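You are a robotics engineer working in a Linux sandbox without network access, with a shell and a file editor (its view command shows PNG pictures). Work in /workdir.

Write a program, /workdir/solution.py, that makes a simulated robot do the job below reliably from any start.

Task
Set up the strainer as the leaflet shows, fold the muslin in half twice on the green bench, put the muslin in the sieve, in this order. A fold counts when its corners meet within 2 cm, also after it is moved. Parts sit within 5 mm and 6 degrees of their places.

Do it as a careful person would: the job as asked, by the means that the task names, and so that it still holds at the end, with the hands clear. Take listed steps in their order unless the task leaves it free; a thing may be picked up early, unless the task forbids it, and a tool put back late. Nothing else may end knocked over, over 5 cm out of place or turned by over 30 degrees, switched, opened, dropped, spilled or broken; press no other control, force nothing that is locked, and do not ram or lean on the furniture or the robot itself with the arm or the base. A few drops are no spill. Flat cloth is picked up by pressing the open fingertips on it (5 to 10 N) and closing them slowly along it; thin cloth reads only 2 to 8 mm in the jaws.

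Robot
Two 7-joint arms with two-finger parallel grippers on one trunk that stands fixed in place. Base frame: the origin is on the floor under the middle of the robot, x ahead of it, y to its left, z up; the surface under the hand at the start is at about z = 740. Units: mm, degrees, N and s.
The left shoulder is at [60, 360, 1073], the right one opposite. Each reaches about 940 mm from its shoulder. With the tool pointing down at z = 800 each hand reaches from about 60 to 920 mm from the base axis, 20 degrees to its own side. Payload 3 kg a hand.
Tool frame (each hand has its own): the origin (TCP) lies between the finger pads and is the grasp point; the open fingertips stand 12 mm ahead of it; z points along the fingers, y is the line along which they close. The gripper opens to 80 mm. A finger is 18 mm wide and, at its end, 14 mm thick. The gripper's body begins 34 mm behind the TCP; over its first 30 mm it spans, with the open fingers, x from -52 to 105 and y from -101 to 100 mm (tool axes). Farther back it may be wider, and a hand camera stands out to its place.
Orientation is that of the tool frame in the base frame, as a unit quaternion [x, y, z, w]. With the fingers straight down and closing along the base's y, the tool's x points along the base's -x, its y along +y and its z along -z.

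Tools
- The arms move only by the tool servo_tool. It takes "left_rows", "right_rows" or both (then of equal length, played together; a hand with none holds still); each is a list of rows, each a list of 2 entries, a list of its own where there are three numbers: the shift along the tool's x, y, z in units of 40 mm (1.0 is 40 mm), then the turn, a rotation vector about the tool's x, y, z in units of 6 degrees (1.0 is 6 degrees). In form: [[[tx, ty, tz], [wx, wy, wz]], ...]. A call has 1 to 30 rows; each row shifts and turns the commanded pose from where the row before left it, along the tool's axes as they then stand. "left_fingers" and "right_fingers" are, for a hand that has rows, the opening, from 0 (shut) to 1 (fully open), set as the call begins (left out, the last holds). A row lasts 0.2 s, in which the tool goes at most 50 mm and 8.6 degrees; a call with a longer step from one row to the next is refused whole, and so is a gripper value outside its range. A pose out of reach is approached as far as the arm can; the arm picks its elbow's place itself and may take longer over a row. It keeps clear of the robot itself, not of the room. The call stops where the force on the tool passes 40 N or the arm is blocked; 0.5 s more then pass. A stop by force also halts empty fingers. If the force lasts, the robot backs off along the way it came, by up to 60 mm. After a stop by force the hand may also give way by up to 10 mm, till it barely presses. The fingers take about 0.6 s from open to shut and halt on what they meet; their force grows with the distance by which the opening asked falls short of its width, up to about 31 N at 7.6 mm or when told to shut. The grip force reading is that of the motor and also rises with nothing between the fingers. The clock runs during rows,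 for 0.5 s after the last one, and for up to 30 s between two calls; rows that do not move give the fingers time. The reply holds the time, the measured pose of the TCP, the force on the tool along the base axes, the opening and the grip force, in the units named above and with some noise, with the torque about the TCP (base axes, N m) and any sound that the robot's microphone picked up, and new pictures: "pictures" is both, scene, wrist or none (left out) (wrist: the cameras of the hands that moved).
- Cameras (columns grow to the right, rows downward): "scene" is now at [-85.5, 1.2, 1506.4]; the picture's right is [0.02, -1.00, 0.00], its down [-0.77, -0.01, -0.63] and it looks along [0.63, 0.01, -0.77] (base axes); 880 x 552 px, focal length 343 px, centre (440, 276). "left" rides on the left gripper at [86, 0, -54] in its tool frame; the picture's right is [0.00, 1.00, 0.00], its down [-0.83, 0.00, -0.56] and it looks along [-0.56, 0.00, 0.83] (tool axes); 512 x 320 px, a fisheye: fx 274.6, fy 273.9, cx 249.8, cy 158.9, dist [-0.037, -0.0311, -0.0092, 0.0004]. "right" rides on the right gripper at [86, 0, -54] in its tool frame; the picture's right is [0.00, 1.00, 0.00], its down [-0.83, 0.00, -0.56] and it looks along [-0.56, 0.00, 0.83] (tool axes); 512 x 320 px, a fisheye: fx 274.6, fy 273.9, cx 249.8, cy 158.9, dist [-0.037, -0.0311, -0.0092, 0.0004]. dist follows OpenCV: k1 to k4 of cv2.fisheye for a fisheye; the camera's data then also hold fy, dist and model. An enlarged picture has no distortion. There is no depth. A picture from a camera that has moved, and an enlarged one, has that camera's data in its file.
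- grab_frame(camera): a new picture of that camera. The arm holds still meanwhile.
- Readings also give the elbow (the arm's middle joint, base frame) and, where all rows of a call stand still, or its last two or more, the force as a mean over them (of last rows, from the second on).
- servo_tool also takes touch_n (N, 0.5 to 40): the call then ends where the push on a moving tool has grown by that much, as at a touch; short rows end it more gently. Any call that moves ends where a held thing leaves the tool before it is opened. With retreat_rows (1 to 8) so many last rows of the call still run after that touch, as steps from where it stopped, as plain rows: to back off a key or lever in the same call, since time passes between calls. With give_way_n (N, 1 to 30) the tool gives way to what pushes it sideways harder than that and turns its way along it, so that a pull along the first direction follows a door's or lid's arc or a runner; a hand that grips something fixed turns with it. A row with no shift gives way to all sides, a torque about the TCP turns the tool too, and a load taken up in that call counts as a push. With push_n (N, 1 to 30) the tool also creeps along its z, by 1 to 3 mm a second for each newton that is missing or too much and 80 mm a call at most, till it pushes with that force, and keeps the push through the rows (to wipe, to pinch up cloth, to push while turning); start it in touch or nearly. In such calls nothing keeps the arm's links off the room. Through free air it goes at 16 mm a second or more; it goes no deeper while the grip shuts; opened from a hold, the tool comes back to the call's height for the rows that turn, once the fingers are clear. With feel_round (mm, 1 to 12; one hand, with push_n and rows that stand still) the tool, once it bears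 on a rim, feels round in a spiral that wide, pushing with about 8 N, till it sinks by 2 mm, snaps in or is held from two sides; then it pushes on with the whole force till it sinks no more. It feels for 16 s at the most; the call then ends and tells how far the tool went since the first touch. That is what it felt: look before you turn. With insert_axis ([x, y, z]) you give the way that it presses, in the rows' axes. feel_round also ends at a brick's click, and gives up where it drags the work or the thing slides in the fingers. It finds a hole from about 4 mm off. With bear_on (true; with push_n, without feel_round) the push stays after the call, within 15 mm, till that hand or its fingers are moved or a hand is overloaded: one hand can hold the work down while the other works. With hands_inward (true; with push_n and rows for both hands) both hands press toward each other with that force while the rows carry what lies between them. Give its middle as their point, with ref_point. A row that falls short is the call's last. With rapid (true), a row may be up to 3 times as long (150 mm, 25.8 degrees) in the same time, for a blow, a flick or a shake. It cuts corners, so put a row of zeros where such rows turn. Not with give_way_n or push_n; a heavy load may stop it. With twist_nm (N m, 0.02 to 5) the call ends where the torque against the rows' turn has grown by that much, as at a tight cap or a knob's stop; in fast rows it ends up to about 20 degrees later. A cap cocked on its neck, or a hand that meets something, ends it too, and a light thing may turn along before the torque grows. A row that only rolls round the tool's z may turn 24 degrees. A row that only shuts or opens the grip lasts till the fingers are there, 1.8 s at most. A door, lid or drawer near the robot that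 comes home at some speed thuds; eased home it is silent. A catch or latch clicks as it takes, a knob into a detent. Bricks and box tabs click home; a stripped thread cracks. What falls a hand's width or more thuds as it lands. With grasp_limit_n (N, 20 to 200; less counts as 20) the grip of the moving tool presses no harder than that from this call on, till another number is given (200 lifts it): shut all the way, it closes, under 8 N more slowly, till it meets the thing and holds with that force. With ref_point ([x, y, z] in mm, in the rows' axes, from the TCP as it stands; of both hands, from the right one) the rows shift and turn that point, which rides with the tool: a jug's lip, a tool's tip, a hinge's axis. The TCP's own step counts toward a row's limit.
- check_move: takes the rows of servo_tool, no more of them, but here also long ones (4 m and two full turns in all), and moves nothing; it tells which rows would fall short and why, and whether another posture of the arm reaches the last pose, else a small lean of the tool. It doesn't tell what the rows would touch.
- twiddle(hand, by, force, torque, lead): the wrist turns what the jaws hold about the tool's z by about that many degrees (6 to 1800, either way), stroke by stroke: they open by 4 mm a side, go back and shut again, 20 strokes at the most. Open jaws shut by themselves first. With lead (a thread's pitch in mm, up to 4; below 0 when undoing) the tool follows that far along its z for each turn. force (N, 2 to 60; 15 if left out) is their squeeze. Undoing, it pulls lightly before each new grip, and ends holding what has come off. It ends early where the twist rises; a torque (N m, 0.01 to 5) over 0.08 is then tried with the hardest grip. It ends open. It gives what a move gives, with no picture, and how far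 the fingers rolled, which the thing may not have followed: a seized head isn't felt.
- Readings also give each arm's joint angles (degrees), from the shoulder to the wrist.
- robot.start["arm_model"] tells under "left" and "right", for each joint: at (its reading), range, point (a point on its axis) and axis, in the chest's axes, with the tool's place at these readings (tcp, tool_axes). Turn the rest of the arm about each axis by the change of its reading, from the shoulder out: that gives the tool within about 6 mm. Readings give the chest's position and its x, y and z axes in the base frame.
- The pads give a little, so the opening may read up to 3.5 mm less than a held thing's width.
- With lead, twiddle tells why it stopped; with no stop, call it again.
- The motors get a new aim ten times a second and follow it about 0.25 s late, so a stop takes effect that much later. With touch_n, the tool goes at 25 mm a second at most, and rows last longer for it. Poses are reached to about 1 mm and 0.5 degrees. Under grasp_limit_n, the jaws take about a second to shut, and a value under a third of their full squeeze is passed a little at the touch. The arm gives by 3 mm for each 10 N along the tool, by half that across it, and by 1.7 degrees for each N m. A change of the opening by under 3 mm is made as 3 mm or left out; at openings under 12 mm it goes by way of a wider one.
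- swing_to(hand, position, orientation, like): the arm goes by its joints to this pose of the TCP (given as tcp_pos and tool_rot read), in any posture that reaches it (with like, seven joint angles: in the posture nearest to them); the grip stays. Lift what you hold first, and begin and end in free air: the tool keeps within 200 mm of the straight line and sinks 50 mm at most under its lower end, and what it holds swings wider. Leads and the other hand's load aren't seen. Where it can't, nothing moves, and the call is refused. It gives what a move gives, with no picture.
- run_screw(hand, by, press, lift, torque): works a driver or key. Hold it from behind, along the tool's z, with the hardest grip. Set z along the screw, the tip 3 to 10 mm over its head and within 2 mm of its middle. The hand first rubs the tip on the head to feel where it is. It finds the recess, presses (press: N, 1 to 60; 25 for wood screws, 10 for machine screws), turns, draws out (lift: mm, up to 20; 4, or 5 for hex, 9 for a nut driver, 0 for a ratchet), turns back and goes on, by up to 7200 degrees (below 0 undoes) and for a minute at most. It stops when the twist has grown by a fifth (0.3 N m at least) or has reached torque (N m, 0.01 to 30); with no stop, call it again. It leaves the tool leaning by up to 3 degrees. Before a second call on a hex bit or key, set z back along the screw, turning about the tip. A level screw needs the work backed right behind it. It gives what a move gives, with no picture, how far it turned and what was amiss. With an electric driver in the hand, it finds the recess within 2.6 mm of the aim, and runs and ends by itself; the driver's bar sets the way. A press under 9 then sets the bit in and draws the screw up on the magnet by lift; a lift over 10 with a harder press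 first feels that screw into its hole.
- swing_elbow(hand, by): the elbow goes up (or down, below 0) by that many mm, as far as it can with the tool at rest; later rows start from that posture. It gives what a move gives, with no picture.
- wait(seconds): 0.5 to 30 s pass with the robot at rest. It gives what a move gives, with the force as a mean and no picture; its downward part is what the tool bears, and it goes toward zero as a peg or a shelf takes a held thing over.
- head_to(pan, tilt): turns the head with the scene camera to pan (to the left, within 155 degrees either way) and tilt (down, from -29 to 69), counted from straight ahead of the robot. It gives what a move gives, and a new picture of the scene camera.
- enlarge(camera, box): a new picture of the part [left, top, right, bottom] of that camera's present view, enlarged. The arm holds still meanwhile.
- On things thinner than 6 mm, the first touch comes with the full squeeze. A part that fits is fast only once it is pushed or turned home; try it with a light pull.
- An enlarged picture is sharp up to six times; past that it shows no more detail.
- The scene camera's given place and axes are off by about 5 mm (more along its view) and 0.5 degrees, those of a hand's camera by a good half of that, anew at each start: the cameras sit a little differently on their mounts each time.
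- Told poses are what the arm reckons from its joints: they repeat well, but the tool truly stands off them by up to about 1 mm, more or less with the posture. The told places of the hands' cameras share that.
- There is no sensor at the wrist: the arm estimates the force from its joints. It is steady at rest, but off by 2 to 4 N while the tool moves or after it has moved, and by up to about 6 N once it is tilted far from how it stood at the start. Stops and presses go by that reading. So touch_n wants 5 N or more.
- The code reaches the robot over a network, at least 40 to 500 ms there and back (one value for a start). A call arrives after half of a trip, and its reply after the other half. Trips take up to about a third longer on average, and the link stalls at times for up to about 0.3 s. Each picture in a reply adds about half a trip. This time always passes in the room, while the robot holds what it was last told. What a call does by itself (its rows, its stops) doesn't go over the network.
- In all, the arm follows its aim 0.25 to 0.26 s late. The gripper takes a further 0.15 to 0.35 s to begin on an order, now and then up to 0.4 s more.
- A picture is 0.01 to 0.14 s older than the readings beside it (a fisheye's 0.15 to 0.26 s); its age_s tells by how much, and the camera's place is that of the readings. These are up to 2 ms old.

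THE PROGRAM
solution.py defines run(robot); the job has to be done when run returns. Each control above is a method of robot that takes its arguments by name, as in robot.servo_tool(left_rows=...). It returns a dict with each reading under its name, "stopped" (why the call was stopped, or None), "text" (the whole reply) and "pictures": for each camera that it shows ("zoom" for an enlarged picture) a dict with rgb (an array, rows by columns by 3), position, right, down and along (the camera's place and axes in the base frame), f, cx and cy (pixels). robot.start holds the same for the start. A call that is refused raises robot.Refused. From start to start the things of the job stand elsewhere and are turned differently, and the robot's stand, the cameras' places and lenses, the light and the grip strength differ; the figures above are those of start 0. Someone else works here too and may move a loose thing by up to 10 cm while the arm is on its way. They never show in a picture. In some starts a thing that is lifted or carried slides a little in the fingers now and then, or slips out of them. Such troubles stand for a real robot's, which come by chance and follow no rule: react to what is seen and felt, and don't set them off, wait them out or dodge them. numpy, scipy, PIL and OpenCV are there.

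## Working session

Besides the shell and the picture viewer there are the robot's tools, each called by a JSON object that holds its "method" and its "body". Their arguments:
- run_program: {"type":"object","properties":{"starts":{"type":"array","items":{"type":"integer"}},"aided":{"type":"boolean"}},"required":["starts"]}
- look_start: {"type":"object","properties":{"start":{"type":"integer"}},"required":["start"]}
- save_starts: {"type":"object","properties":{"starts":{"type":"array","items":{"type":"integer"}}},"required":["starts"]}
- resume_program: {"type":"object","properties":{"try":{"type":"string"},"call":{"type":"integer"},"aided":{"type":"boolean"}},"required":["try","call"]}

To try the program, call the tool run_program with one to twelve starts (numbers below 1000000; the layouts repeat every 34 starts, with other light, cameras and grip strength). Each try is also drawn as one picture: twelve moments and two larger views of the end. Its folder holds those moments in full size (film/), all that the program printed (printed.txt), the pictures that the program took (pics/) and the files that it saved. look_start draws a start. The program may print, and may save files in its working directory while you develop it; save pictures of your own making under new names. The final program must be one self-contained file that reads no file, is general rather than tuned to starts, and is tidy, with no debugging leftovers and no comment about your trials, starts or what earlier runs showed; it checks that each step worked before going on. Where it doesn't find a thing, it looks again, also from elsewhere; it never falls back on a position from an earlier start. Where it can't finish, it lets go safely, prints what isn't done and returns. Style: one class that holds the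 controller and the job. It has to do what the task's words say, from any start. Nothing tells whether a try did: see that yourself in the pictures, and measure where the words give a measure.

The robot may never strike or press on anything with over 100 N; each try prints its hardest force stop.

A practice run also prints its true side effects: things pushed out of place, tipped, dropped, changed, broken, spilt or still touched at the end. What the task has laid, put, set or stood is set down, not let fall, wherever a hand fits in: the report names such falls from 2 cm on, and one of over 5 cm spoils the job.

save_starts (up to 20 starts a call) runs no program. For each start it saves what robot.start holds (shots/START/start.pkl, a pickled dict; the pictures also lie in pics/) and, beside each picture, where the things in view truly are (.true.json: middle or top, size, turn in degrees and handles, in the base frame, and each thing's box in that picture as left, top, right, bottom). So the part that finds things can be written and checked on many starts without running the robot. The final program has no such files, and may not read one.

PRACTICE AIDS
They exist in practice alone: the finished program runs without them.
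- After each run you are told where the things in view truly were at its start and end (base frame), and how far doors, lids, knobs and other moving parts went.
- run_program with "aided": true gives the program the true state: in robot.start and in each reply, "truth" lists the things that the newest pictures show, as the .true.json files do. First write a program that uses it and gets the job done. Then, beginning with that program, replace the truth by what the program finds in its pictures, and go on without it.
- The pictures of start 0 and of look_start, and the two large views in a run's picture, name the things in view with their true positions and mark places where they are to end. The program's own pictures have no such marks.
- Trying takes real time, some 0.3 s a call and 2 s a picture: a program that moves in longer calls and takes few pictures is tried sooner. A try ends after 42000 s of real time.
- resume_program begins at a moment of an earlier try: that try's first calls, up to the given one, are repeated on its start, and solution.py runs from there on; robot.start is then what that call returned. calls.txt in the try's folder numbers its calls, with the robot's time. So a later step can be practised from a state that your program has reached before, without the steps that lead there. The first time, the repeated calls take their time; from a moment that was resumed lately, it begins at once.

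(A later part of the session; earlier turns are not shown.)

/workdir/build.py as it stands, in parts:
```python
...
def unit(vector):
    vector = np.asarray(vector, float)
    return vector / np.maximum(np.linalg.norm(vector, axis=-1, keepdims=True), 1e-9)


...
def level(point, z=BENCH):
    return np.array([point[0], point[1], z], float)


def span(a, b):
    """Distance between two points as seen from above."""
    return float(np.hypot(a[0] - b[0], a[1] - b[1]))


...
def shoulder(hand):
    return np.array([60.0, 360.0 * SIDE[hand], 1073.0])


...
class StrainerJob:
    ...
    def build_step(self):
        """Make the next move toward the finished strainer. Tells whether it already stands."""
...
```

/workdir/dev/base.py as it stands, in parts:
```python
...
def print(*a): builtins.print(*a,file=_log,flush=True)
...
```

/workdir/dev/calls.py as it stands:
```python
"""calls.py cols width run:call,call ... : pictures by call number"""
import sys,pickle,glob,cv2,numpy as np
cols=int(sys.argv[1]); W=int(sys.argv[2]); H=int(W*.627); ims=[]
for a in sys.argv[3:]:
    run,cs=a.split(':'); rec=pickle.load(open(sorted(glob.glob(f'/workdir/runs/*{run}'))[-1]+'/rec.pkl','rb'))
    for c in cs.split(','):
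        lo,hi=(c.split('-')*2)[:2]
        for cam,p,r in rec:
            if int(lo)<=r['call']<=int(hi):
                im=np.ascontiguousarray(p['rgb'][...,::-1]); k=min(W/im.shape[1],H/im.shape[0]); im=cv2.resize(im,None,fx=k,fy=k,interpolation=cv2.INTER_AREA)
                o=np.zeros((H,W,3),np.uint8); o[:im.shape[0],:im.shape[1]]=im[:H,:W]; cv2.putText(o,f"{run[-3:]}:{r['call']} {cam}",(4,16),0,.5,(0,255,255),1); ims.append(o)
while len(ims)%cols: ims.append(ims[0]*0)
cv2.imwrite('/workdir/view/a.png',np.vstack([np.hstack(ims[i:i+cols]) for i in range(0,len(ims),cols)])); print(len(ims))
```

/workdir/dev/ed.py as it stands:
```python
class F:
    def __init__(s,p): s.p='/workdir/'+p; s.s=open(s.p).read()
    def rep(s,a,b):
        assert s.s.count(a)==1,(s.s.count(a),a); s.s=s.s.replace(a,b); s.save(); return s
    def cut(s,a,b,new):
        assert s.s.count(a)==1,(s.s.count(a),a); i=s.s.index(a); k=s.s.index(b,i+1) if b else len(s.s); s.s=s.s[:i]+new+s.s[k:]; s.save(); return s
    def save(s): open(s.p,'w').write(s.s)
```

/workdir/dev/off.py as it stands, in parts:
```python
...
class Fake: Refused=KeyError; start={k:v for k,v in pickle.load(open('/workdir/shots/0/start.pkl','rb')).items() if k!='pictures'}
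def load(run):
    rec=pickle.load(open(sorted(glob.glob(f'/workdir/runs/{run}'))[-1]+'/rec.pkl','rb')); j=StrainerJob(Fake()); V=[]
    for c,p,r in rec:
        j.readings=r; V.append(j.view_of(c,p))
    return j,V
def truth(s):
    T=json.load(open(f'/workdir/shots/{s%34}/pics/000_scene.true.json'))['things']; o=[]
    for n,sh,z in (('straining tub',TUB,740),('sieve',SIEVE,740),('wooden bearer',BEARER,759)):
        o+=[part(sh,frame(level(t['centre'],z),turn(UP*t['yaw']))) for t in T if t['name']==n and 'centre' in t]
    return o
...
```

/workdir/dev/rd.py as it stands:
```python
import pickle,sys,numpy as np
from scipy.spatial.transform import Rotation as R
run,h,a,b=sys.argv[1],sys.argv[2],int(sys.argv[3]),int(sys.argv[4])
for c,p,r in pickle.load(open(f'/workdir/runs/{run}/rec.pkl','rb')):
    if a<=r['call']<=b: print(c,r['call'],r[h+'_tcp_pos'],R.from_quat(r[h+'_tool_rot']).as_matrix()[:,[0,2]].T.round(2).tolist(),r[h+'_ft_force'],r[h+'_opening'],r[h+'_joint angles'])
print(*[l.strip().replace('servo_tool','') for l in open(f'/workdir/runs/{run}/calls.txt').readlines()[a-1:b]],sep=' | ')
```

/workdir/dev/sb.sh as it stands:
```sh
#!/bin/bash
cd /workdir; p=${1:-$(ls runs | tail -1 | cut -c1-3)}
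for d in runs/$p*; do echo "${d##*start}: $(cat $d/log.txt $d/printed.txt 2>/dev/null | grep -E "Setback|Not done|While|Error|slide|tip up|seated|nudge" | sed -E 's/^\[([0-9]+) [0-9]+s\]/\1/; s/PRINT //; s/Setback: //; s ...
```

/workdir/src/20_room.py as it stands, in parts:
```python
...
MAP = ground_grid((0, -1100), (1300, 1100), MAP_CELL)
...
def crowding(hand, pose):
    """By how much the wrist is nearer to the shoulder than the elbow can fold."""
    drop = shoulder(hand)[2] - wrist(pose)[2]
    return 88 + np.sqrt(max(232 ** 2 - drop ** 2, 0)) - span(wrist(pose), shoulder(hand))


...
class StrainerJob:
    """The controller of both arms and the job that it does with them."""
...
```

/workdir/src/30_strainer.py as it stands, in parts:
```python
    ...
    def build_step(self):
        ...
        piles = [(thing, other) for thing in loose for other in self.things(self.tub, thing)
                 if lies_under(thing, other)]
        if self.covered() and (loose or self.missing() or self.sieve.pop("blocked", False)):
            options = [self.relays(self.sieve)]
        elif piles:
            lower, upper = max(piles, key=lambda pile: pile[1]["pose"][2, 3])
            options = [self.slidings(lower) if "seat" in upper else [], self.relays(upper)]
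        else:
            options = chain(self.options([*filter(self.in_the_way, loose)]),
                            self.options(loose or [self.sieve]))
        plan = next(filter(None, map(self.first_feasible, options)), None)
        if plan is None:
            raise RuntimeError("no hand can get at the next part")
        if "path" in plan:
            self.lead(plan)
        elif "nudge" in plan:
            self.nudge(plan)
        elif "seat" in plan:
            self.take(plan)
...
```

{"method": "run_program", "body": {"starts": [6120,6123,6132,6133,6134,6135,6136,6137,6138,6139,6140,6141]}}

```text
start 6120: the program ran to its end; ended at 1945 s after 853 calls; force stops 0; side effects: strain bar on the floor; picture: runs/140_start6120/film.png
truly, at the start (base frame, mm): straining tub middle [554.0, -413.0, 777.0], turned 18.0 degrees; wooden bearer middle [400.0, 216.0, 759.0], turned -91.0 degrees; wooden bearer middle [351.0, -52.0, 759.0], turned -86.0 degrees; wooden bearer middle [363.0, -492.0, 759.0], turned 87.0 degrees; sieve middle [610.0, 241.0, 758.0], turned -105.0 degrees; muslin middle [567.0, -97.0, 750.0], its own corners [[417.0, -2.0, 741.0], [474.0, -237.0, 741.0], [684.0, -193.0, 741.0], [659.0, 52.0, 741.0]], 57% lying open; green bench top [670.0, -100.0, 740.0], turned -90.0 degrees; sieve top [610.0, 241.0, 744.0], turned -105.0 degrees; leaflet middle [851.0, -154.0, 873.0], turned -95.0 degrees
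truly, at the end (base frame, mm): straining tub middle [554.0, -412.0, 777.0], turned 18.0 degrees; wooden bearer middle [553.0, -412.0, 814.0], turned -162.0 degrees; wooden bearer middle [576.0, -483.0, 814.0], turned -162.0 degrees; wooden bearer middle [324.0, -567.0, 9.0], turned 85.0 degrees; sieve middle [610.0, 241.0, 758.0], turned -105.0 degrees; muslin middle [567.0, -97.0, 750.0], its own corners [[417.0, -2.0, 741.0], [474.0, -237.0, 741.0], [684.0, -193.0, 741.0], [659.0, 52.0, 741.0]], 57% lying open; green bench top [670.0, -100.0, 740.0], turned -90.0 degrees; sieve top [610.0, 241.0, 744.0], turned -105.0 degrees

start 6123: the program ran to its end; ended at 676 s after 331 calls; force stops 0; side effects: none; picture: runs/140_start6123/film.png
truly, at the start (base frame, mm): straining tub middle [687.0, -312.0, 777.0], turned 0.0 degrees; wooden bearer middle [439.0, 432.0, 759.0], turned 92.0 degrees; wooden bearer middle [394.0, 100.0, 759.0], turned -91.0 degrees; wooden bearer middle [468.0, -277.0, 759.0], turned -117.0 degrees; sieve middle [609.0, 371.0, 758.0], turned 2.0 degrees; muslin middle [617.0, 53.0, 750.0], its own corners [[467.0, 148.0, 741.0], [524.0, -86.0, 741.0], [734.0, -43.0, 741.0], [709.0, 202.0, 741.0]], 57% lying open; green bench top [720.0, 50.0, 740.0], turned -90.0 degrees; sieve top [609.0, 371.0, 744.0], turned 2.0 degrees
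truly, at the end (base frame, mm): straining tub middle [687.0, -312.0, 777.0], turned 0.0 degrees; wooden bearer middle [686.0, -237.0, 814.0], turned 1.0 degrees; wooden bearer middle [688.0, -312.0, 814.0], turned -180.0 degrees; wooden bearer middle [687.0, -387.0, 814.0], turned -180.0 degrees; sieve middle [689.0, -312.0, 841.0], turned -90.0 degrees; muslin middle [705.0, -316.0, 831.0], its own corners [[765.0, -396.0, 830.0], [763.0, -394.0, 829.0], [768.0, -398.0, 828.0], [765.0, -399.0, 828.0]], 26% lying open; green bench top [720.0, 50.0, 740.0], turned -90.0 degrees; sieve top [689.0, -312.0, 827.0], turned 0.0 degrees

start 6132: the program ran to its end; ended at 535 s after 301 calls; force stops 0; side effects: none; picture: runs/140_start6132/film.png
truly, at the start (base frame, mm): straining tub middle [716.0, -397.0, 777.0], turned 105.0 degrees; wooden bearer middle [519.0, 478.0, 759.0], turned 86.0 degrees; wooden bearer middle [440.0, 102.0, 759.0], turned -93.0 degrees; wooden bearer middle [458.0, -279.0, 759.0], turned -89.0 degrees; sieve middle [716.0, 393.0, 758.0], turned -89.0 degrees; muslin middle [617.0, 53.0, 750.0], its own corners [[467.0, 148.0, 741.0], [524.0, -86.0, 741.0], [734.0, -43.0, 741.0], [709.0, 202.0, 741.0]], 57% lying open; green bench top [720.0, 50.0, 740.0], turned -90.0 degrees; sieve top [716.0, 393.0, 744.0], turned -89.0 degrees; leaflet middle [895.0, -9.0, 873.0], turned -97.0 degrees
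truly, at the end (base frame, mm): straining tub middle [716.0, -397.0, 777.0], turned 105.0 degrees; wooden bearer middle [644.0, -417.0, 814.0], turned 105.0 degrees; wooden bearer middle [716.0, -397.0, 814.0], turned -75.0 degrees; wooden bearer middle [789.0, -379.0, 814.0], turned -75.0 degrees; sieve middle [716.0, -398.0, 841.0], turned -75.0 degrees; muslin middle [718.0, -376.0, 831.0], its own corners [[787.0, -298.0, 836.0], [785.0, -296.0, 836.0], [783.0, -297.0, 835.0], [786.0, -299.0, 828.0]], 27% lying open; green bench top [720.0, 50.0, 740.0], turned -90.0 degrees; sieve top [716.0, -398.0, 827.0], turned 105.0 degrees

start 6133: the program ran to its end; ended at 715 s after 401 calls; force stops 0; side effects: none; picture: runs/140_start6133/film.png
truly, at the start (base frame, mm): straining tub middle [679.0, -366.0, 777.0], turned -99.0 degrees; wooden bearer middle [538.0, 134.0, 759.0], turned 180.0 degrees; wooden bearer middle [407.0, -35.0, 759.0], turned -86.0 degrees; wooden bearer middle [478.0, -306.0, 759.0], turned 80.0 degrees; sieve middle [671.0, 310.0, 758.0], turned -18.0 degrees; muslin middle [617.0, -47.0, 750.0], its own corners [[467.0, 48.0, 741.0], [524.0, -186.0, 741.0], [734.0, -143.0, 741.0], [709.0, 102.0, 741.0]], 57% lying open; green bench top [720.0, -50.0, 740.0], turned -90.0 degrees; sieve top [671.0, 310.0, 744.0], turned -18.0 degrees
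truly, at the end (base frame, mm): straining tub middle [679.0, -368.0, 777.0], turned -99.0 degrees; wooden bearer middle [679.0, -369.0, 814.0], turned -99.0 degrees; wooden bearer middle [754.0, -381.0, 814.0], turned -99.0 degrees; wooden bearer middle [605.0, -358.0, 814.0], turned 81.0 degrees; sieve middle [680.0, -369.0, 841.0], turned -9.0 degrees; muslin middle [692.0, -378.0, 831.0], its own corners [[741.0, -471.0, 830.0], [744.0, -469.0, 829.0], [741.0, -469.0, 829.0], [741.0, -469.0, 828.0]], 27% lying open; green bench top [720.0, -50.0, 740.0], turned -90.0 degrees; sieve top [680.0, -369.0, 827.0], turned -99.0 degrees

start 6134: the program ran to its end; ended at 425 s after 235 calls; force stops 0; side effects: none; picture: runs/140_start6134/film.png
truly, at the start (base frame, mm): straining tub middle [700.0, -488.0, 777.0], turned 85.0 degrees; wooden bearer middle [461.0, 245.0, 759.0], turned -90.0 degrees; wooden bearer middle [452.0, -112.0, 759.0], turned -97.0 degrees; wooden bearer middle [495.0, -473.0, 759.0], turned -88.0 degrees; sieve middle [663.0, 217.0, 758.0], turned -3.0 degrees; muslin middle [667.0, -97.0, 750.0], its own corners [[517.0, -2.0, 741.0], [574.0, -237.0, 741.0], [784.0, -194.0, 741.0], [759.0, 52.0, 741.0]], 57% lying open; green bench top [770.0, -100.0, 740.0], turned -90.0 degrees; sieve top [663.0, 217.0, 744.0], turned -3.0 degrees
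truly, at the end (base frame, mm): straining tub middle [700.0, -488.0, 777.0], turned 85.0 degrees; wooden bearer middle [700.0, -488.0, 814.0], turned -95.0 degrees; wooden bearer middle [775.0, -495.0, 814.0], turned -94.0 degrees; wooden bearer middle [626.0, -482.0, 814.0], turned -95.0 degrees; sieve middle [700.0, -489.0, 841.0], turned -5.0 degrees; muslin middle [707.0, -474.0, 832.0], its own corners [[789.0, -424.0, 836.0], [794.0, -422.0, 836.0], [796.0, -420.0, 836.0], [798.0, -423.0, 828.0]], 27% lying open; green bench top [770.0, -100.0, 740.0], turned -90.0 degrees; sieve top [700.0, -489.0, 827.0], turned 85.0 degrees

start 6135: the program ran to its end; ended at 584 s after 319 calls; force stops 0; side effects: none; picture: runs/140_start6135/film.png
truly, at the start (base frame, mm): straining tub middle [671.0, -527.0, 777.0], turned -173.0 degrees; wooden bearer middle [359.0, 232.0, 759.0], turned 73.0 degrees; wooden bearer middle [317.0, -89.0, 759.0], turned -85.0 degrees; wooden bearer middle [412.0, -539.0, 759.0], turned 56.0 degrees; sieve middle [624.0, 290.0, 758.0], turned -140.0 degrees; muslin middle [517.0, -147.0, 750.0], its own corners [[367.0, -52.0, 741.0], [424.0, -287.0, 741.0], [634.0, -243.0, 741.0], [609.0, 2.0, 741.0]], 57% lying open; green bench top [620.0, -150.0, 740.0], turned -90.0 degrees; sieve top [624.0, 290.0, 744.0], turned -140.0 degrees; leaflet middle [838.0, -147.0, 873.0], turned -92.0 degrees
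truly, at the end (base frame, mm): straining tub middle [671.0, -526.0, 777.0], turned -173.0 degrees; wooden bearer middle [663.0, -451.0, 814.0], turned 6.0 degrees; wooden bearer middle [679.0, -602.0, 814.0], turned -173.0 degrees; wooden bearer middle [671.0, -527.0, 814.0], turned 6.0 degrees; sieve middle [672.0, -528.0, 841.0], turned 96.0 degrees; muslin middle [664.0, -548.0, 831.0], its own corners [[590.0, -618.0, 836.0], [592.0, -620.0, 829.0], [589.0, -617.0, 828.0], [590.0, -619.0, 828.0]], 27% lying open; green bench top [620.0, -150.0, 740.0], turned -90.0 degrees; sieve top [672.0, -528.0, 827.0], turned -174.0 degrees

start 6136: the program ran to its end; ended at 501 s after 261 calls; force stops 1, the hardest at 40 N; side effects: none; picture: runs/140_start6136/film.png
truly, at the start (base frame, mm): straining tub middle [567.0, -339.0, 777.0], turned -53.0 degrees; wooden bearer middle [409.0, 399.0, 759.0], turned 109.0 degrees; wooden bearer middle [365.0, 7.0, 759.0], turned -98.0 degrees; wooden bearer middle [351.0, -391.0, 759.0], turned -91.0 degrees; sieve middle [674.0, 382.0, 758.0], turned -118.0 degrees; muslin middle [567.0, 3.0, 750.0], its own corners [[417.0, 98.0, 741.0], [474.0, -137.0, 741.0], [684.0, -93.0, 741.0], [659.0, 152.0, 741.0]], 57% lying open; green bench top [670.0, 0.0, 740.0], turned -90.0 degrees; sieve top [674.0, 382.0, 744.0], turned -118.0 degrees; leaflet middle [880.0, -14.0, 873.0], turned -86.0 degrees
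truly, at the end (base frame, mm): straining tub middle [568.0, -339.0, 777.0], turned -53.0 degrees; wooden bearer middle [508.0, -384.0, 814.0], turned 127.0 degrees; wooden bearer middle [568.0, -339.0, 814.0], turned 127.0 degrees; wooden bearer middle [626.0, -292.0, 814.0], turned 127.0 degrees; sieve middle [568.0, -339.0, 841.0], turned -53.0 degrees; muslin middle [571.0, -354.0, 831.0], its own corners [[543.0, -453.0, 832.0], [547.0, -456.0, 829.0], [546.0, -455.0, 829.0], [544.0, -456.0, 828.0]], 28% lying open; green bench top [670.0, 0.0, 740.0], turned -90.0 degrees; sieve top [568.0, -339.0, 827.0], turned -53.0 degrees

start 6137: the program ran to its end; ended at 478 s after 271 calls; force stops 0; side effects: none; picture: runs/140_start6137/film.png
truly, at the start (base frame, mm): straining tub middle [714.0, -378.0, 777.0], turned 173.0 degrees; wooden bearer middle [467.0, 350.0, 759.0], turned -103.0 degrees; wooden bearer middle [484.0, 15.0, 759.0], turned 92.0 degrees; wooden bearer middle [539.0, -359.0, 759.0], turned -83.0 degrees; sieve middle [693.0, 363.0, 758.0], turned 57.0 degrees; muslin middle [667.0, -47.0, 750.0], its own corners [[517.0, 48.0, 741.0], [574.0, -186.0, 741.0], [784.0, -143.0, 741.0], [759.0, 102.0, 741.0]], 57% lying open; green bench top [770.0, -50.0, 740.0], turned -90.0 degrees; sieve top [693.0, 363.0, 744.0], turned 57.0 degrees
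truly, at the end (base frame, mm): straining tub middle [712.0, -375.0, 777.0], turned 173.0 degrees; wooden bearer middle [712.0, -375.0, 814.0], turned 173.0 degrees; wooden bearer middle [703.0, -450.0, 814.0], turned -7.0 degrees; wooden bearer middle [722.0, -300.0, 814.0], turned -7.0 degrees; sieve middle [714.0, -376.0, 841.0], turned -7.0 degrees; muslin middle [733.0, -382.0, 831.0], its own corners [[782.0, -467.0, 830.0], [786.0, -466.0, 830.0], [786.0, -471.0, 828.0], [783.0, -470.0, 828.0]], 27% lying open; green bench top [770.0, -50.0, 740.0], turned -90.0 degrees; sieve top [714.0, -376.0, 827.0], turned 173.0 degrees

start 6138: the program ran to its end; ended at 592 s after 296 calls; force stops 0; side effects: none; picture: runs/140_start6138/film.png
truly, at the start (base frame, mm): straining tub middle [586.0, -374.0, 777.0], turned 108.0 degrees; wooden bearer middle [333.0, -21.0, 759.0], turned -90.0 degrees; wooden bearer middle [391.0, -56.0, 759.0], turned -89.0 degrees; wooden bearer middle [363.0, -387.0, 759.0], turned -83.0 degrees; sieve middle [597.0, 410.0, 758.0], turned -31.0 degrees; muslin middle [567.0, -47.0, 750.0], its own corners [[417.0, 48.0, 741.0], [474.0, -187.0, 741.0], [684.0, -143.0, 741.0], [659.0, 102.0, 741.0]], 57% lying open; green bench top [670.0, -50.0, 740.0], turned -90.0 degrees; sieve top [597.0, 410.0, 744.0], turned -31.0 degrees; leaflet middle [876.0, -16.0, 873.0], turned -92.0 degrees
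truly, at the end (base frame, mm): straining tub middle [586.0, -377.0, 777.0], turned 107.0 degrees; wooden bearer middle [658.0, -355.0, 814.0], turned -73.0 degrees; wooden bearer middle [585.0, -377.0, 814.0], turned -73.0 degrees; wooden bearer middle [514.0, -399.0, 814.0], turned -73.0 degrees; sieve middle [586.0, -379.0, 841.0], turned -74.0 degrees; muslin middle [590.0, -398.0, 831.0], its own corners [[529.0, -480.0, 833.0], [533.0, -482.0, 829.0], [528.0, -483.0, 828.0], [525.0, -479.0, 828.0]], 28% lying open; green bench top [670.0, -50.0, 740.0], turned -90.0 degrees; sieve top [586.0, -379.0, 827.0], turned 106.0 degrees

start 6139: the program ran to its end; ended at 580 s after 279 calls; force stops 0; side effects: none; picture: runs/140_start6139/film.png
truly, at the start (base frame, mm): straining tub middle [581.0, -318.0, 777.0], turned 30.0 degrees; wooden bearer middle [409.0, 352.0, 759.0], turned -81.0 degrees; wooden bearer middle [377.0, 52.0, 759.0], turned -87.0 degrees; wooden bearer middle [348.0, -301.0, 759.0], turned -88.0 degrees; sieve middle [628.0, 408.0, 758.0], turned 91.0 degrees; muslin middle [567.0, 53.0, 750.0], its own corners [[417.0, 148.0, 741.0], [474.0, -87.0, 741.0], [684.0, -43.0, 741.0], [659.0, 202.0, 741.0]], 57% lying open; green bench top [670.0, 50.0, 740.0], turned -90.0 degrees; sieve top [628.0, 408.0, 744.0], turned 91.0 degrees
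truly, at the end (base frame, mm): straining tub middle [580.0, -318.0, 777.0], turned 30.0 degrees; wooden bearer middle [579.0, -318.0, 814.0], turned -150.0 degrees; wooden bearer middle [617.0, -384.0, 814.0], turned -150.0 degrees; wooden bearer middle [541.0, -254.0, 814.0], turned -150.0 degrees; sieve middle [581.0, -318.0, 841.0], turned 30.0 degrees; muslin middle [587.0, -334.0, 832.0], its own corners [[550.0, -426.0, 833.0], [555.0, -428.0, 829.0], [548.0, -432.0, 828.0], [546.0, -429.0, 828.0]], 28% lying open; green bench top [670.0, 50.0, 740.0], turned -90.0 degrees; sieve top [581.0, -318.0, 827.0], turned 30.0 degrees

start 6140: the program ran to its end; ended at 505 s after 267 calls; force stops 0; side effects: none; picture: runs/140_start6140/film.png
truly, at the start (base frame, mm): straining tub middle [716.0, -581.0, 777.0], turned 74.0 degrees; wooden bearer middle [539.0, 191.0, 759.0], turned 107.0 degrees; wooden bearer middle [543.0, -153.0, 759.0], turned 90.0 degrees; wooden bearer middle [518.0, -460.0, 759.0], turned -93.0 degrees; sieve middle [778.0, 217.0, 758.0], turned -154.0 degrees; muslin middle [717.0, -147.0, 750.0], its own corners [[567.0, -52.0, 741.0], [624.0, -286.0, 741.0], [834.0, -243.0, 741.0], [809.0, 2.0, 741.0]], 57% lying open; green bench top [820.0, -150.0, 740.0], turned -90.0 degrees; sieve top [778.0, 217.0, 744.0], turned -154.0 degrees
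truly, at the end (base frame, mm): straining tub middle [715.0, -581.0, 777.0], turned 74.0 degrees; wooden bearer middle [643.0, -559.0, 814.0], turned 74.0 degrees; wooden bearer middle [786.0, -602.0, 814.0], turned 74.0 degrees; wooden bearer middle [714.0, -580.0, 814.0], turned 74.0 degrees; sieve middle [716.0, -581.0, 841.0], turned 164.0 degrees; muslin middle [729.0, -565.0, 831.0], its own corners [[830.0, -530.0, 830.0], [826.0, -527.0, 829.0], [827.0, -526.0, 828.0], [824.0, -534.0, 828.0]], 27% lying open; green bench top [820.0, -150.0, 740.0], turned -90.0 degrees; sieve top [716.0, -581.0, 827.0], turned 74.0 degrees

start 6141: the program ran to its end; ended at 544 s after 292 calls; force stops 0; side effects: none; picture: runs/140_start6141/film.png
truly, at the start (base frame, mm): straining tub middle [790.0, -481.0, 777.0], turned -91.0 degrees; wooden bearer middle [487.0, 302.0, 759.0], turned 90.0 degrees; wooden bearer middle [514.0, -133.0, 759.0], turned 105.0 degrees; wooden bearer middle [558.0, -467.0, 759.0], turned 102.0 degrees; sieve middle [679.0, 256.0, 758.0], turned 58.0 degrees; muslin middle [717.0, -97.0, 750.0], its own corners [[567.0, -2.0, 741.0], [624.0, -236.0, 741.0], [834.0, -193.0, 741.0], [809.0, 52.0, 741.0]], 57% lying open; green bench top [820.0, -100.0, 740.0], turned -90.0 degrees; sieve top [679.0, 256.0, 744.0], turned 58.0 degrees
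truly, at the end (base frame, mm): straining tub middle [791.0, -482.0, 777.0], turned -91.0 degrees; wooden bearer middle [791.0, -481.0, 814.0], turned 89.0 degrees; wooden bearer middle [716.0, -481.0, 814.0], turned -90.0 degrees; wooden bearer middle [867.0, -483.0, 814.0], turned 89.0 degrees; sieve middle [792.0, -482.0, 841.0], turned 0.0 degrees; muslin middle [805.0, -469.0, 832.0], its own corners [[881.0, -409.0, 832.0], [885.0, -407.0, 832.0], [888.0, -402.0, 832.0], [890.0, -405.0, 828.0]], 27% lying open; green bench top [820.0, -100.0, 740.0], turned -90.0 degrees; sieve top [792.0, -482.0, 827.0], turned -90.0 degrees
```

```bash
cd /workdir && dev/sb.sh 140 | cut -c1-330; grep -h "push" runs/140_*/log.txt | cut -d']' -f2 | tr '\n' ';'
```

```text
6120: 79 the bearer is not square in the jaws;124 tip up;167 a bearer is nowhere to be seen;194 a bearer is nowhere to be seen;222 a bearer is nowhere to be seen;251 a bearer is nowhere to be seen;279 a bearer is nowhere to be seen;308 a bearer is nowhere to be seen;336 a bearer is nowhere to be seen;365 a bearer is nowhere to b
6123: 71 an arm fell short of its goal;88 the bearer is not square in the jaws;188   seated [0.5 0.3 0.2] [ 0.1 -0.  -0. ] m0.96;229 pinch;
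6132: 158   seated [0.1 0.6 0.1] [ 0.2  0.  -0. ] m0.98;
6133: 73 DROP;86 the hand met something on its way to the bearer;162   seated [0.3 0.6 0.1] [-0.  0. -0.] m0.98;203 pinch;244 pinch;286 pinch;
6134: 119   seated [-0.3  0.7 -0.1] [-0.3  0.   0. ] m0.96;
6135: 92 the sieve is not where it was seen;124 the tub is not where it was seen;159   seated [-0.2 -1.3  0.2] [-0.4 -0.  -0. ] m0.98;
6136: 142   seated [0.9 0.4 0.1] [0.2 0.  0. ] m0.96;146 (right hand): the force on the tool passed its limit at 40 N;
6137: 158   seated [ 0.2 -0.   0.2] [-0. -0. -0.] m0.97;
6138: 166   NOT seated [2.1 1.5 0.1] [ 0.1  0.  -0. ] m0.95;168 nudge right [ 2.  -1.4 -0.1];182   seated [-1.   0.9  0.1] [-0.5  0.  -0. ] m0.96;
6139: 125   seated [-0.6  0.2  0. ] [-0.1  0.   0. ] m0.98;166 pinch;
6140: 139   seated [ 0.7 -0.  -0. ] [0.3 0.  0. ] m0.97;
6141: 25 DROP;113 tip up;178   seated [0.5 0.5 0.1] [ 0.1  0.  -0. ] m0.97;
   push 3.5 0.2 1.1 1.6 1.3 1.2;   push 4.2 0.2 0.9 0.7 0.8 0.6;   push 3.7 0.8 1.1 0.9 1.1 0.7;   push 4.2 0.3 1.2 1.5 1.2 1.4;   push 4.5 0.0 0.7 0.6 1.1 1.0;   push 4.3 0.6 1.6 2.3 2.2 1.7;   push 4.0 0.3 1.1 1.3 1.2;   push 3.8 0.5 0.7 0.9 0.7;   push 4.2 0.3 1.0 1.1 1.5;   push 4.4 0.6 1.2 0.8 0.8;   push 4.5 0.4 0.6 0.4 0.5;
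```

```bash
cd /workdir && sed -n '/^\[6[0-9] /,/^\[167 /p' runs/140_start6120/log.txt | sed 's/PRINT Setback: //' | cut -c1-150 | head -24; python3 dev/rd.py 140_start6120 right 68 142 | cut -c1-175 | head -n -1 | grep -v scene; grep -E "^\[(14[0-9]|15[0-9]) " runs/140_start6136/log.txt | cut -c1-160; sed -n 143,152p runs/140_start6136/calls.txt | tr '\n' '|'; grep -h front runs/1[34]*/log.txt | awk '{printf "%.0f ", $4-$5}'
```

```text
right 73 [354.8, -554.2, 894.1] [[-0.06, -1.0, 0.0], [0.4, -0.03, -0.92]] [-0.4, -0.4, 0.3] 60.0 [-1.6, -15.3, -24.8, 170.5, 61.7, 3.1, -174.3]
right 75 [340.4, -552.4, 799.1] [[-0.07, -1.0, 0.0], [0.4, -0.03, -0.92]] [-0.7, 1.1, -0.2] 32.0 [-118.1, -52.1, 104.3, 164.5, 120.9, 55.6, -202.5]
right 88 [383.7, -423.5, 1010.3] [[-0.24, 0.97, -0.0], [0.01, -0.0, -1.0]] [-0.6, 1.1, -0.4] 79.4 [-52.0, -46.1, 41.7, 160.2, 33.0, 61.5, 38.8]
right 90 [334.9, -520.1, 1010.0] [[-0.92, -0.4, -0.0], [-0.0, 0.0, -1.0]] [-0.4, 0.9, -0.7] 79.4 [-41.5, -38.8, 11.9, 163.4, 9.1, 55.3, -60.9]
right 92 [439.3, -549.9, 1009.6] [[0.56, -0.83, 0.0], [-0.0, -0.0, -1.0]] [-1.3, 0.8, -0.8] 79.4 [-22.5, -16.6, -3.9, 146.4, -2.0, 50.3, -148.7]
right 94 [467.5, -414.4, 1009.8] [[-0.33, 0.94, -0.0], [0.0, -0.0, -1.0]] [-1.2, -0.1, -1.6] 79.4 [-44.5, -23.6, 36.7, 148.4, 17.7, 52.1, 49.3]
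right 96 [428.9, -514.0, 1009.8] [[-0.87, -0.49, -0.0], [-0.0, 0.0, -1.0]] [-1.0, 1.6, -0.1] 79.4 [-33.2, -21.4, 10.5, 150.5, 5.1, 50.8, -56.0]
right 98 [533.9, -534.0, 1009.8] [[0.63, -0.78, -0.0], [-0.0, -0.0, -1.0]] [-1.1, 0.5, -1.0] 79.4 [-21.3, -2.9, 1.2, 131.6, 0.0, 51.6, -149.3]
right 100 [430.0, -160.9, 1008.8] [[-0.83, 0.56, -0.0], [0.01, 0.0, -1.0]] [0.0, -0.3, -1.5] 79.4 [-22.4, -26.8, 50.0, 146.5, 25.2, 53.8, 43.3]
right 102 [461.0, -263.8, 1010.5] [[-0.41, -0.91, 0.0], [-0.0, -0.0, -1.0]] [-0.3, 0.6, -1.1] 79.4 [-11.7, -20.6, 25.1, 148.1, 10.7, 51.4, -60.4]
right 104 [558.0, -217.4, 1010.0] [[0.97, -0.25, -0.0], [-0.0, -0.0, -1.0]] [-0.8, 0.1, -0.3] 79.4 [-2.3, -0.8, 18.2, 129.0, 0.3, 52.0, -149.6]
right 107 [341.6, -591.9, 883.9] [[-0.05, -1.0, -0.0], [0.0, -0.0, -1.0]] [-0.4, 0.1, -0.7] 60.4 [-35.1, -9.1, -4.8, 162.6, -1.5, 26.4, -125.3]
right 109 [342.4, -590.9, 792.8] [[-0.05, -1.0, -0.0], [0.0, 0.0, -1.0]] [-0.7, 0.0, -1.7] 32.5 [-34.9, 10.8, -3.3, 161.0, 4.8, 8.3, -129.7]
right 112 [341.8, -590.6, 754.9] [[-0.05, -1.0, -0.0], [0.0, -0.0, -1.0]] [0.0, 0.5, -0.3] 17.7 [-37.6, 19.5, -0.3, 158.9, 6.1, 1.6, -130.8]
right 116 [341.1, -655.0, 780.3] [[-0.0, -1.0, -0.0], [-0.01, 0.0, -1.0]] [-1.1, 0.1, -1.5] 17.7 [-40.6, 17.1, -4.3, 152.6, 6.5, 10.8, -141.1]
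right 126 [366.0, -687.4, 886.7] [[-0.74, -0.0, 0.67], [-0.67, -0.0, -0.74]] [-2.3, 0.3, -1.1] 59.7 [-59.8, 20.6, 23.3, 122.2, -31.5, 78.5, -17.7]
right 128 [391.8, -685.5, 784.4] [[-0.74, -0.0, 0.67], [-0.67, -0.0, -0.74]] [-2.8, 0.2, -0.3] 31.6 [-56.4, 36.5, 21.1, 115.5, -36.9, 73.0, -10.3]
right 138 [393.8, -484.0, 1011.3] [[-0.09, 1.0, -0.0], [0.0, -0.0, -1.0]] [-0.2, 0.0, -1.0] 79.6 [-59.1, -37.7, 39.0, 156.5, 27.2, 57.4, 42.7]
right 140 [332.4, -573.4, 1009.7] [[-0.97, -0.26, -0.0], [0.0, 0.01, -1.0]] [0.2, 1.1, -0.6] 79.6 [-47.0, -32.1, 9.0, 159.2, 6.3, 53.0, -58.1]
right 142 [429.7, -618.2, 1009.3] [[0.43, -0.9, 0.0], [-0.0, -0.01, -1.0]] [-0.7, 1.4, -0.3] 79.6 [-30.3, -12.0, -4.4, 141.8, -1.7, 50.1, -148.8]
[142 230s]   seated [0.9 0.4 0.1] [0.2 0.  0. ] m0.96
[143 230s] survey [ 567 -338  740]0.98 [ 567 -338  823]0.96 [ 626 -293  814]0.74 [ 507 -384  814]0.83 [ 567 -338  814]0.96
[146 238s] STOP stopped in row 8 (right hand): the force on the tool passed its limit at 40 N (the readings are from after the stop); th
[146 240s] PRINT Setback: stopped in row 8 (right hand): the force on the tool passed its limit at 40 N (the readings are from after the stop); the commanded po
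[151 248s] front 309.6 300.0
[153 252s] survey [ 567 -338  740]0.98 [ 567 -338  823]0.96 [ 626 -293  814]0.74 [ 507 -384  814]0.83 [ 567 -338  814]0.96
[154 252s] cloth [[414,94],[473,-135],[688,-93],[654,150]] a0.53 m61 s21 
143 230.5 s enlarge|144 236.3 s servo_tool|145 237.5 s servo_tool|146 239.7 s servo_tool|147 241.3 s servo_tool|148 242.6 s servo_tool|149 244.0 s servo_tool|150 246.3 s servo_tool|151 247.5 s servo_tool|152 252.5 s servo_tool|8 14 16 10 14 8 14 10 13 14 14 16 14 10 13 12 10 10 12 11 12 15 12 13 12 12 14 12 10 14 9 10 16 16 
```

```bash
cd /workdir && sed -n '/^\[7[0-9] /,/^\[167 /p' runs/140_start6120/log.txt | sed 's/PRINT Setback: //' | cut -c1-170 | head -20; python3 dev/calls.py 4 440 140_start6120:73,75,88,92,112,116,126,128
```

```text
[70 113s] survey [ 553 -412  740]0.98 [610 241 740]0.97 [ 553 -412  814]0.97 [ 575 -484  814]0.96 [ 362 -492  759]0.81
[71 113s] take r bearer 362 -492 759 g -62 24 
[79 130s] the bearer is not square in the jaws
[86 143s] hunt [ 362. -492.  759.]
[104 187s]   found [609.9 241.4 740. ] [75.2  0.  -0. ] m0.97 TOPPLED [ 346.3 -491.6  749. ] [86.8  0.  -0. ] m0.90
[104 187s] survey [ 553 -412  740]0.98 [610 241 740]0.97 [ 553 -412  814]0.97 [ 575 -484  814]0.96 [ 346 -492  749]0.90
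[105 187s] take r bearer 346 -492 749 g -100 0 [ 340. -556.]
[117 203s]   held [0.7 1.2 0. ] [-0.2  3.6 -0. ]
[123 214s] survey [ 553 -412  740]0.95 [610 241 740]0.97 [ 553 -412  814]0.97 [ 575 -484  814]0.96 [ 340 -556  749]0.84
[124 214s] tip up right [ 365.2 -686.5  756.4] [ 312.5 -686.5  786.4]
[132 229s] EXTRA heard thud
[134 234s] EXTRA right hand out of reach, approached as far as the arm can row 3 (row 3: joint 5, 6 at its end (1 is at the shoulder); short by 20.0 mm and 5.0 degrees)
[136 241s] hunt [ 341. -555.  749.]
[167 317s] a bearer is nowhere to be seen
8
```

View /workdir/view/a.png

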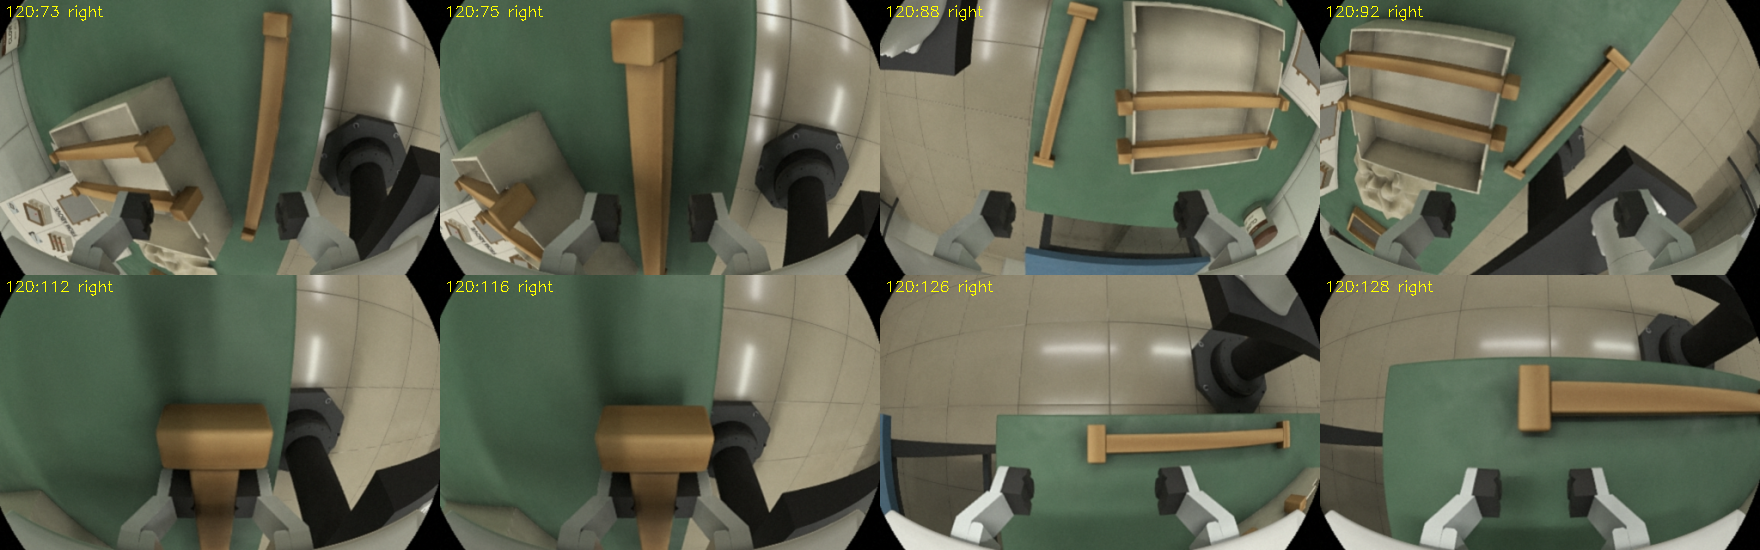

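```bash
cd /workdir && cat > dev/order.py <<'E'
exec(open('/workdir/dev/off.py').read())
from multiprocessing import Pool
def setup(s):
    st=pickle.load(open(f'/workdir/shots/{s}/start.pkl','rb')); j=StrainerJob(Fake()); T=truth(s)
    j.tub,j.sieve,j.bearers=T[0],T[1],T[2:]
    b=[t for t in json.load(open(f'/workdir/shots/{s}/pics/000_scene.true.json'))['things'] if t['name']=='green bench'][0]
    c=b.get('top',b.get('centre')); j.area=np.array([[c[0]-372,c[1]-690,740],[c[0]+330,c[1]+690,740.]])[:,:AW]
    j.cloth_map=(abs(MAP[...,0]-c[0]+100)<150)&(abs(MAP[...,1]-c[1])<150)
    j.tall_map=(MAP[...,0]>c[0]+170)&(MAP[...,0]<c[0]+330)&(abs(MAP[...,1]-c[1])<200)
    return j
AW=2
def one(s):
    j=setup(s); out=f'{s:2d}'
    if len(j.bearers)<3: return out+' incomplete'
    j.survey=lambda:None; j.first_feasible=lambda plans: next(iter(plans),None); o=[]
    def take(p):
        h=p['hand']; tw=unit(level(shoulder(h)-p['tool'][:3,3],0))
        o.append(f"{h[0]} y{p['thing']['pose'][1,3]:.0f} g{p['hold'][0,3]:.0f} r{p.get('roll')} c{crowding(h,p['tool']):.0f} ${p['cost']:.0f}"+(' RELAY' if 'spot' in p else '')) if p.get('roll') or crowding(h,p['tool'])>-60 or 'spot' in p else o.append('.'); j.p=p
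    def seat(): j.p['thing'].update(seat=j.p['seat'],pose=j.tub['pose']@j.p['seat'])
    def down(g): j.p['thing']['pose']=g
    def lead(p): o.append('SLIDE'); p['thing']['pose']=p['end']@np.linalg.inv(p['tool'])@p['thing']['pose']
    j.take,j.seat,j.set_down,j.lead=take,seat,down,lead
    try:
        while any('seat' not in b for b in j.bearers) and len(o)<8: j.build_step()
    except RuntimeError as e: o.append(str(e))
    return out+' '+' | '.join(o)
if __name__=='__main__': print(*[l for l in Pool(4).map(one,range(34)) if len(l)>12],sep='\n')
E
sed -n '/def find_bench/,/def search/p' src/20_room.py; python3 dev/order.py
```

```text
    def find_bench(self):
        green = ndimage.binary_opening(colours_at(self.overview, MAP) == GREEN, iterations=4)
        pieces, _ = ndimage.label(green)
        points = MAP[green & (np.bincount(pieces.ravel())[pieces] > 0.15 * green.sum())]
        if not len(points):
            raise RuntimeError("the green bench is not in view")
        self.area = np.percentile(points[:, :2], [0.5, 99.5], axis=0)

    def search(self, view, shape, count):
 0 . | . | r y-492 g-62 r24 c-4 $7
 1 . | . | r y-67 g-62 r-18 c-248 $8
 2 . | . | l y-322 g-62 r0 c-414 $2 RELAY | r y-350 g-62 r0 c-21 $5
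 4 . | . | r y-307 g-62 r24 c-9 $7
 5 . | . | r y-30 g-62 r-18 c-178 $7
 6 . | r y-21 g-75 r-12 c-154 $7 | r y-399 g-62 r18 c-43 $7
 7 r y-195 g-62 r18 c-264 $8 | . | .
 8 . | r y-434 g-62 r12 c-3 $6 | r y-109 g-62 r0 c-43 $8
 9 r y-254 g-62 r12 c-107 $7 | r y373 g-62 r12 c-469 $8 | .
10 . | r y-384 g-62 r18 c-106 $8 | l y422 g-62 r0 c-166 $2 RELAY | .
11 r y-390 g-62 r0 c-52 $5 | . | .
12 . | . | l y478 g-62 r0 c-207 $2 RELAY | .
13 . | r y-306 g-62 r18 c-59 $7 | .
14 . | . | r y-473 g-62 r18 c-127 $7
15 r y-89 g-62 r0 c-46 $4 | . | .
16 r y-391 g-62 r0 c-14 $4 | . | l y399 g-62 r0 c-53 $5
17 . | r y-359 g-62 r-18 c-126 $8 | .
18 . | r y-387 g-75 r12 c-1 $7 | .
19 . | r y52 g-62 r-24 c-254 $8 | l y-301 g-62 r-18 c-355 $9
22 r y-392 g-62 r0 c-44 $5 | . | .
23 . | . | l y-303 g-62 r-18 c-375 $9
24 . | . | r y-110 g-62 r-12 c-207 $7
25 . | . | l y-376 g-130 r0 c-360 $6 RELAY | .
27 . | . | r y-366 g-62 r24 c-30 $8
30 . | r y389 g-75 r12 c-488 $8 | r y-57 g-75 r-18 c-243 $8
31 . | . | r y-351 g-62 r18 c-72 $7
32 . | r y405 g-75 r24 c-489 $9 | .
33 . | r y-419 g-62 r18 c-162 $7 | .
```

```bash
cd /workdir && python3 - <<'E'
exec(open('/workdir/dev/ed.py').read())
f=F('src/30_strainer.py')
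f.rep('''            options = chain(self.options([*filter(self.in_the_way, loose)]),
                            self.options(loose or [self.sieve]))
''','''            beside = [bearer for bearer in loose if span(bearer["pose"][:3, 3], self.tub["pose"][:3, 3]) < 270]
            options = chain(*map(self.options, ([*filter(self.in_the_way, loose)], beside, loose or [self.sieve])))
''')
E
python3 dev/order.py
```

```text
 0 r y-492 g-62 r12 c-31 $6 | . | .
 1 . | . | r y-67 g-62 r-18 c-248 $8
 2 l y-322 g-75 r0 c-403 $2 RELAY | r y-350 g-62 r0 c-46 $4 | . | .
 4 r y-307 g-62 r24 c-9 $8 | . | .
 5 . | . | r y-30 g-62 r-18 c-178 $7
 6 r y-399 g-62 r18 c-43 $7 | . | r y-21 g-75 r-12 c-154 $6
 7 r y-195 g-62 r18 c-264 $8 | . | .
 8 r y-434 g-62 r12 c-3 $6 | . | r y-109 g-62 r0 c-43 $8
 9 r y-254 g-62 r12 c-107 $7 | r y373 g-62 r12 c-469 $8 | .
10 r y-384 g-62 r18 c-106 $8 | . | l y422 g-62 r0 c-166 $2 RELAY | .
11 r y-390 g-62 r0 c-52 $5 | . | .
12 . | . | l y478 g-62 r0 c-207 $2 RELAY | .
13 r y-306 g-62 r18 c-59 $8 | . | .
14 r y-473 g-62 r18 c-127 $8 | . | .
15 . | r y-89 g-62 r0 c-46 $4 | .
16 r y-391 g-62 r0 c-14 $4 | . | l y399 g-62 r0 c-53 $5
17 r y-359 g-62 r-18 c-126 $8 | . | .
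18 r y-387 g-75 r12 c-1 $7 | . | .
19 r y-301 g-130 r0 c-4 $5 RELAY | r y-375 g-75 r0 c-2 $4 | . | .
22 r y-392 g-62 r0 c-44 $5 | . | .
23 r y-303 g130 r0 c-74 $6 RELAY | r y-375 g-62 r0 c-23 $4 | . | .
24 . | . | r y-110 g-62 r-12 c-207 $7
25 r y-376 g130 r-12 c-21 $8 RELAY | r y-450 g-62 r0 c-27 $4 | . | .
27 r y-366 g-62 r24 c-30 $8 | . | .
30 . | r y389 g-75 r12 c-488 $8 | r y-57 g-75 r-18 c-243 $8
31 r y-351 g-62 r18 c-72 $8 | . | .
32 r y-244 g-130 r12 c-3 $7 RELAY | . | . | .
33 r y-419 g-62 r18 c-162 $8 | . | .
```

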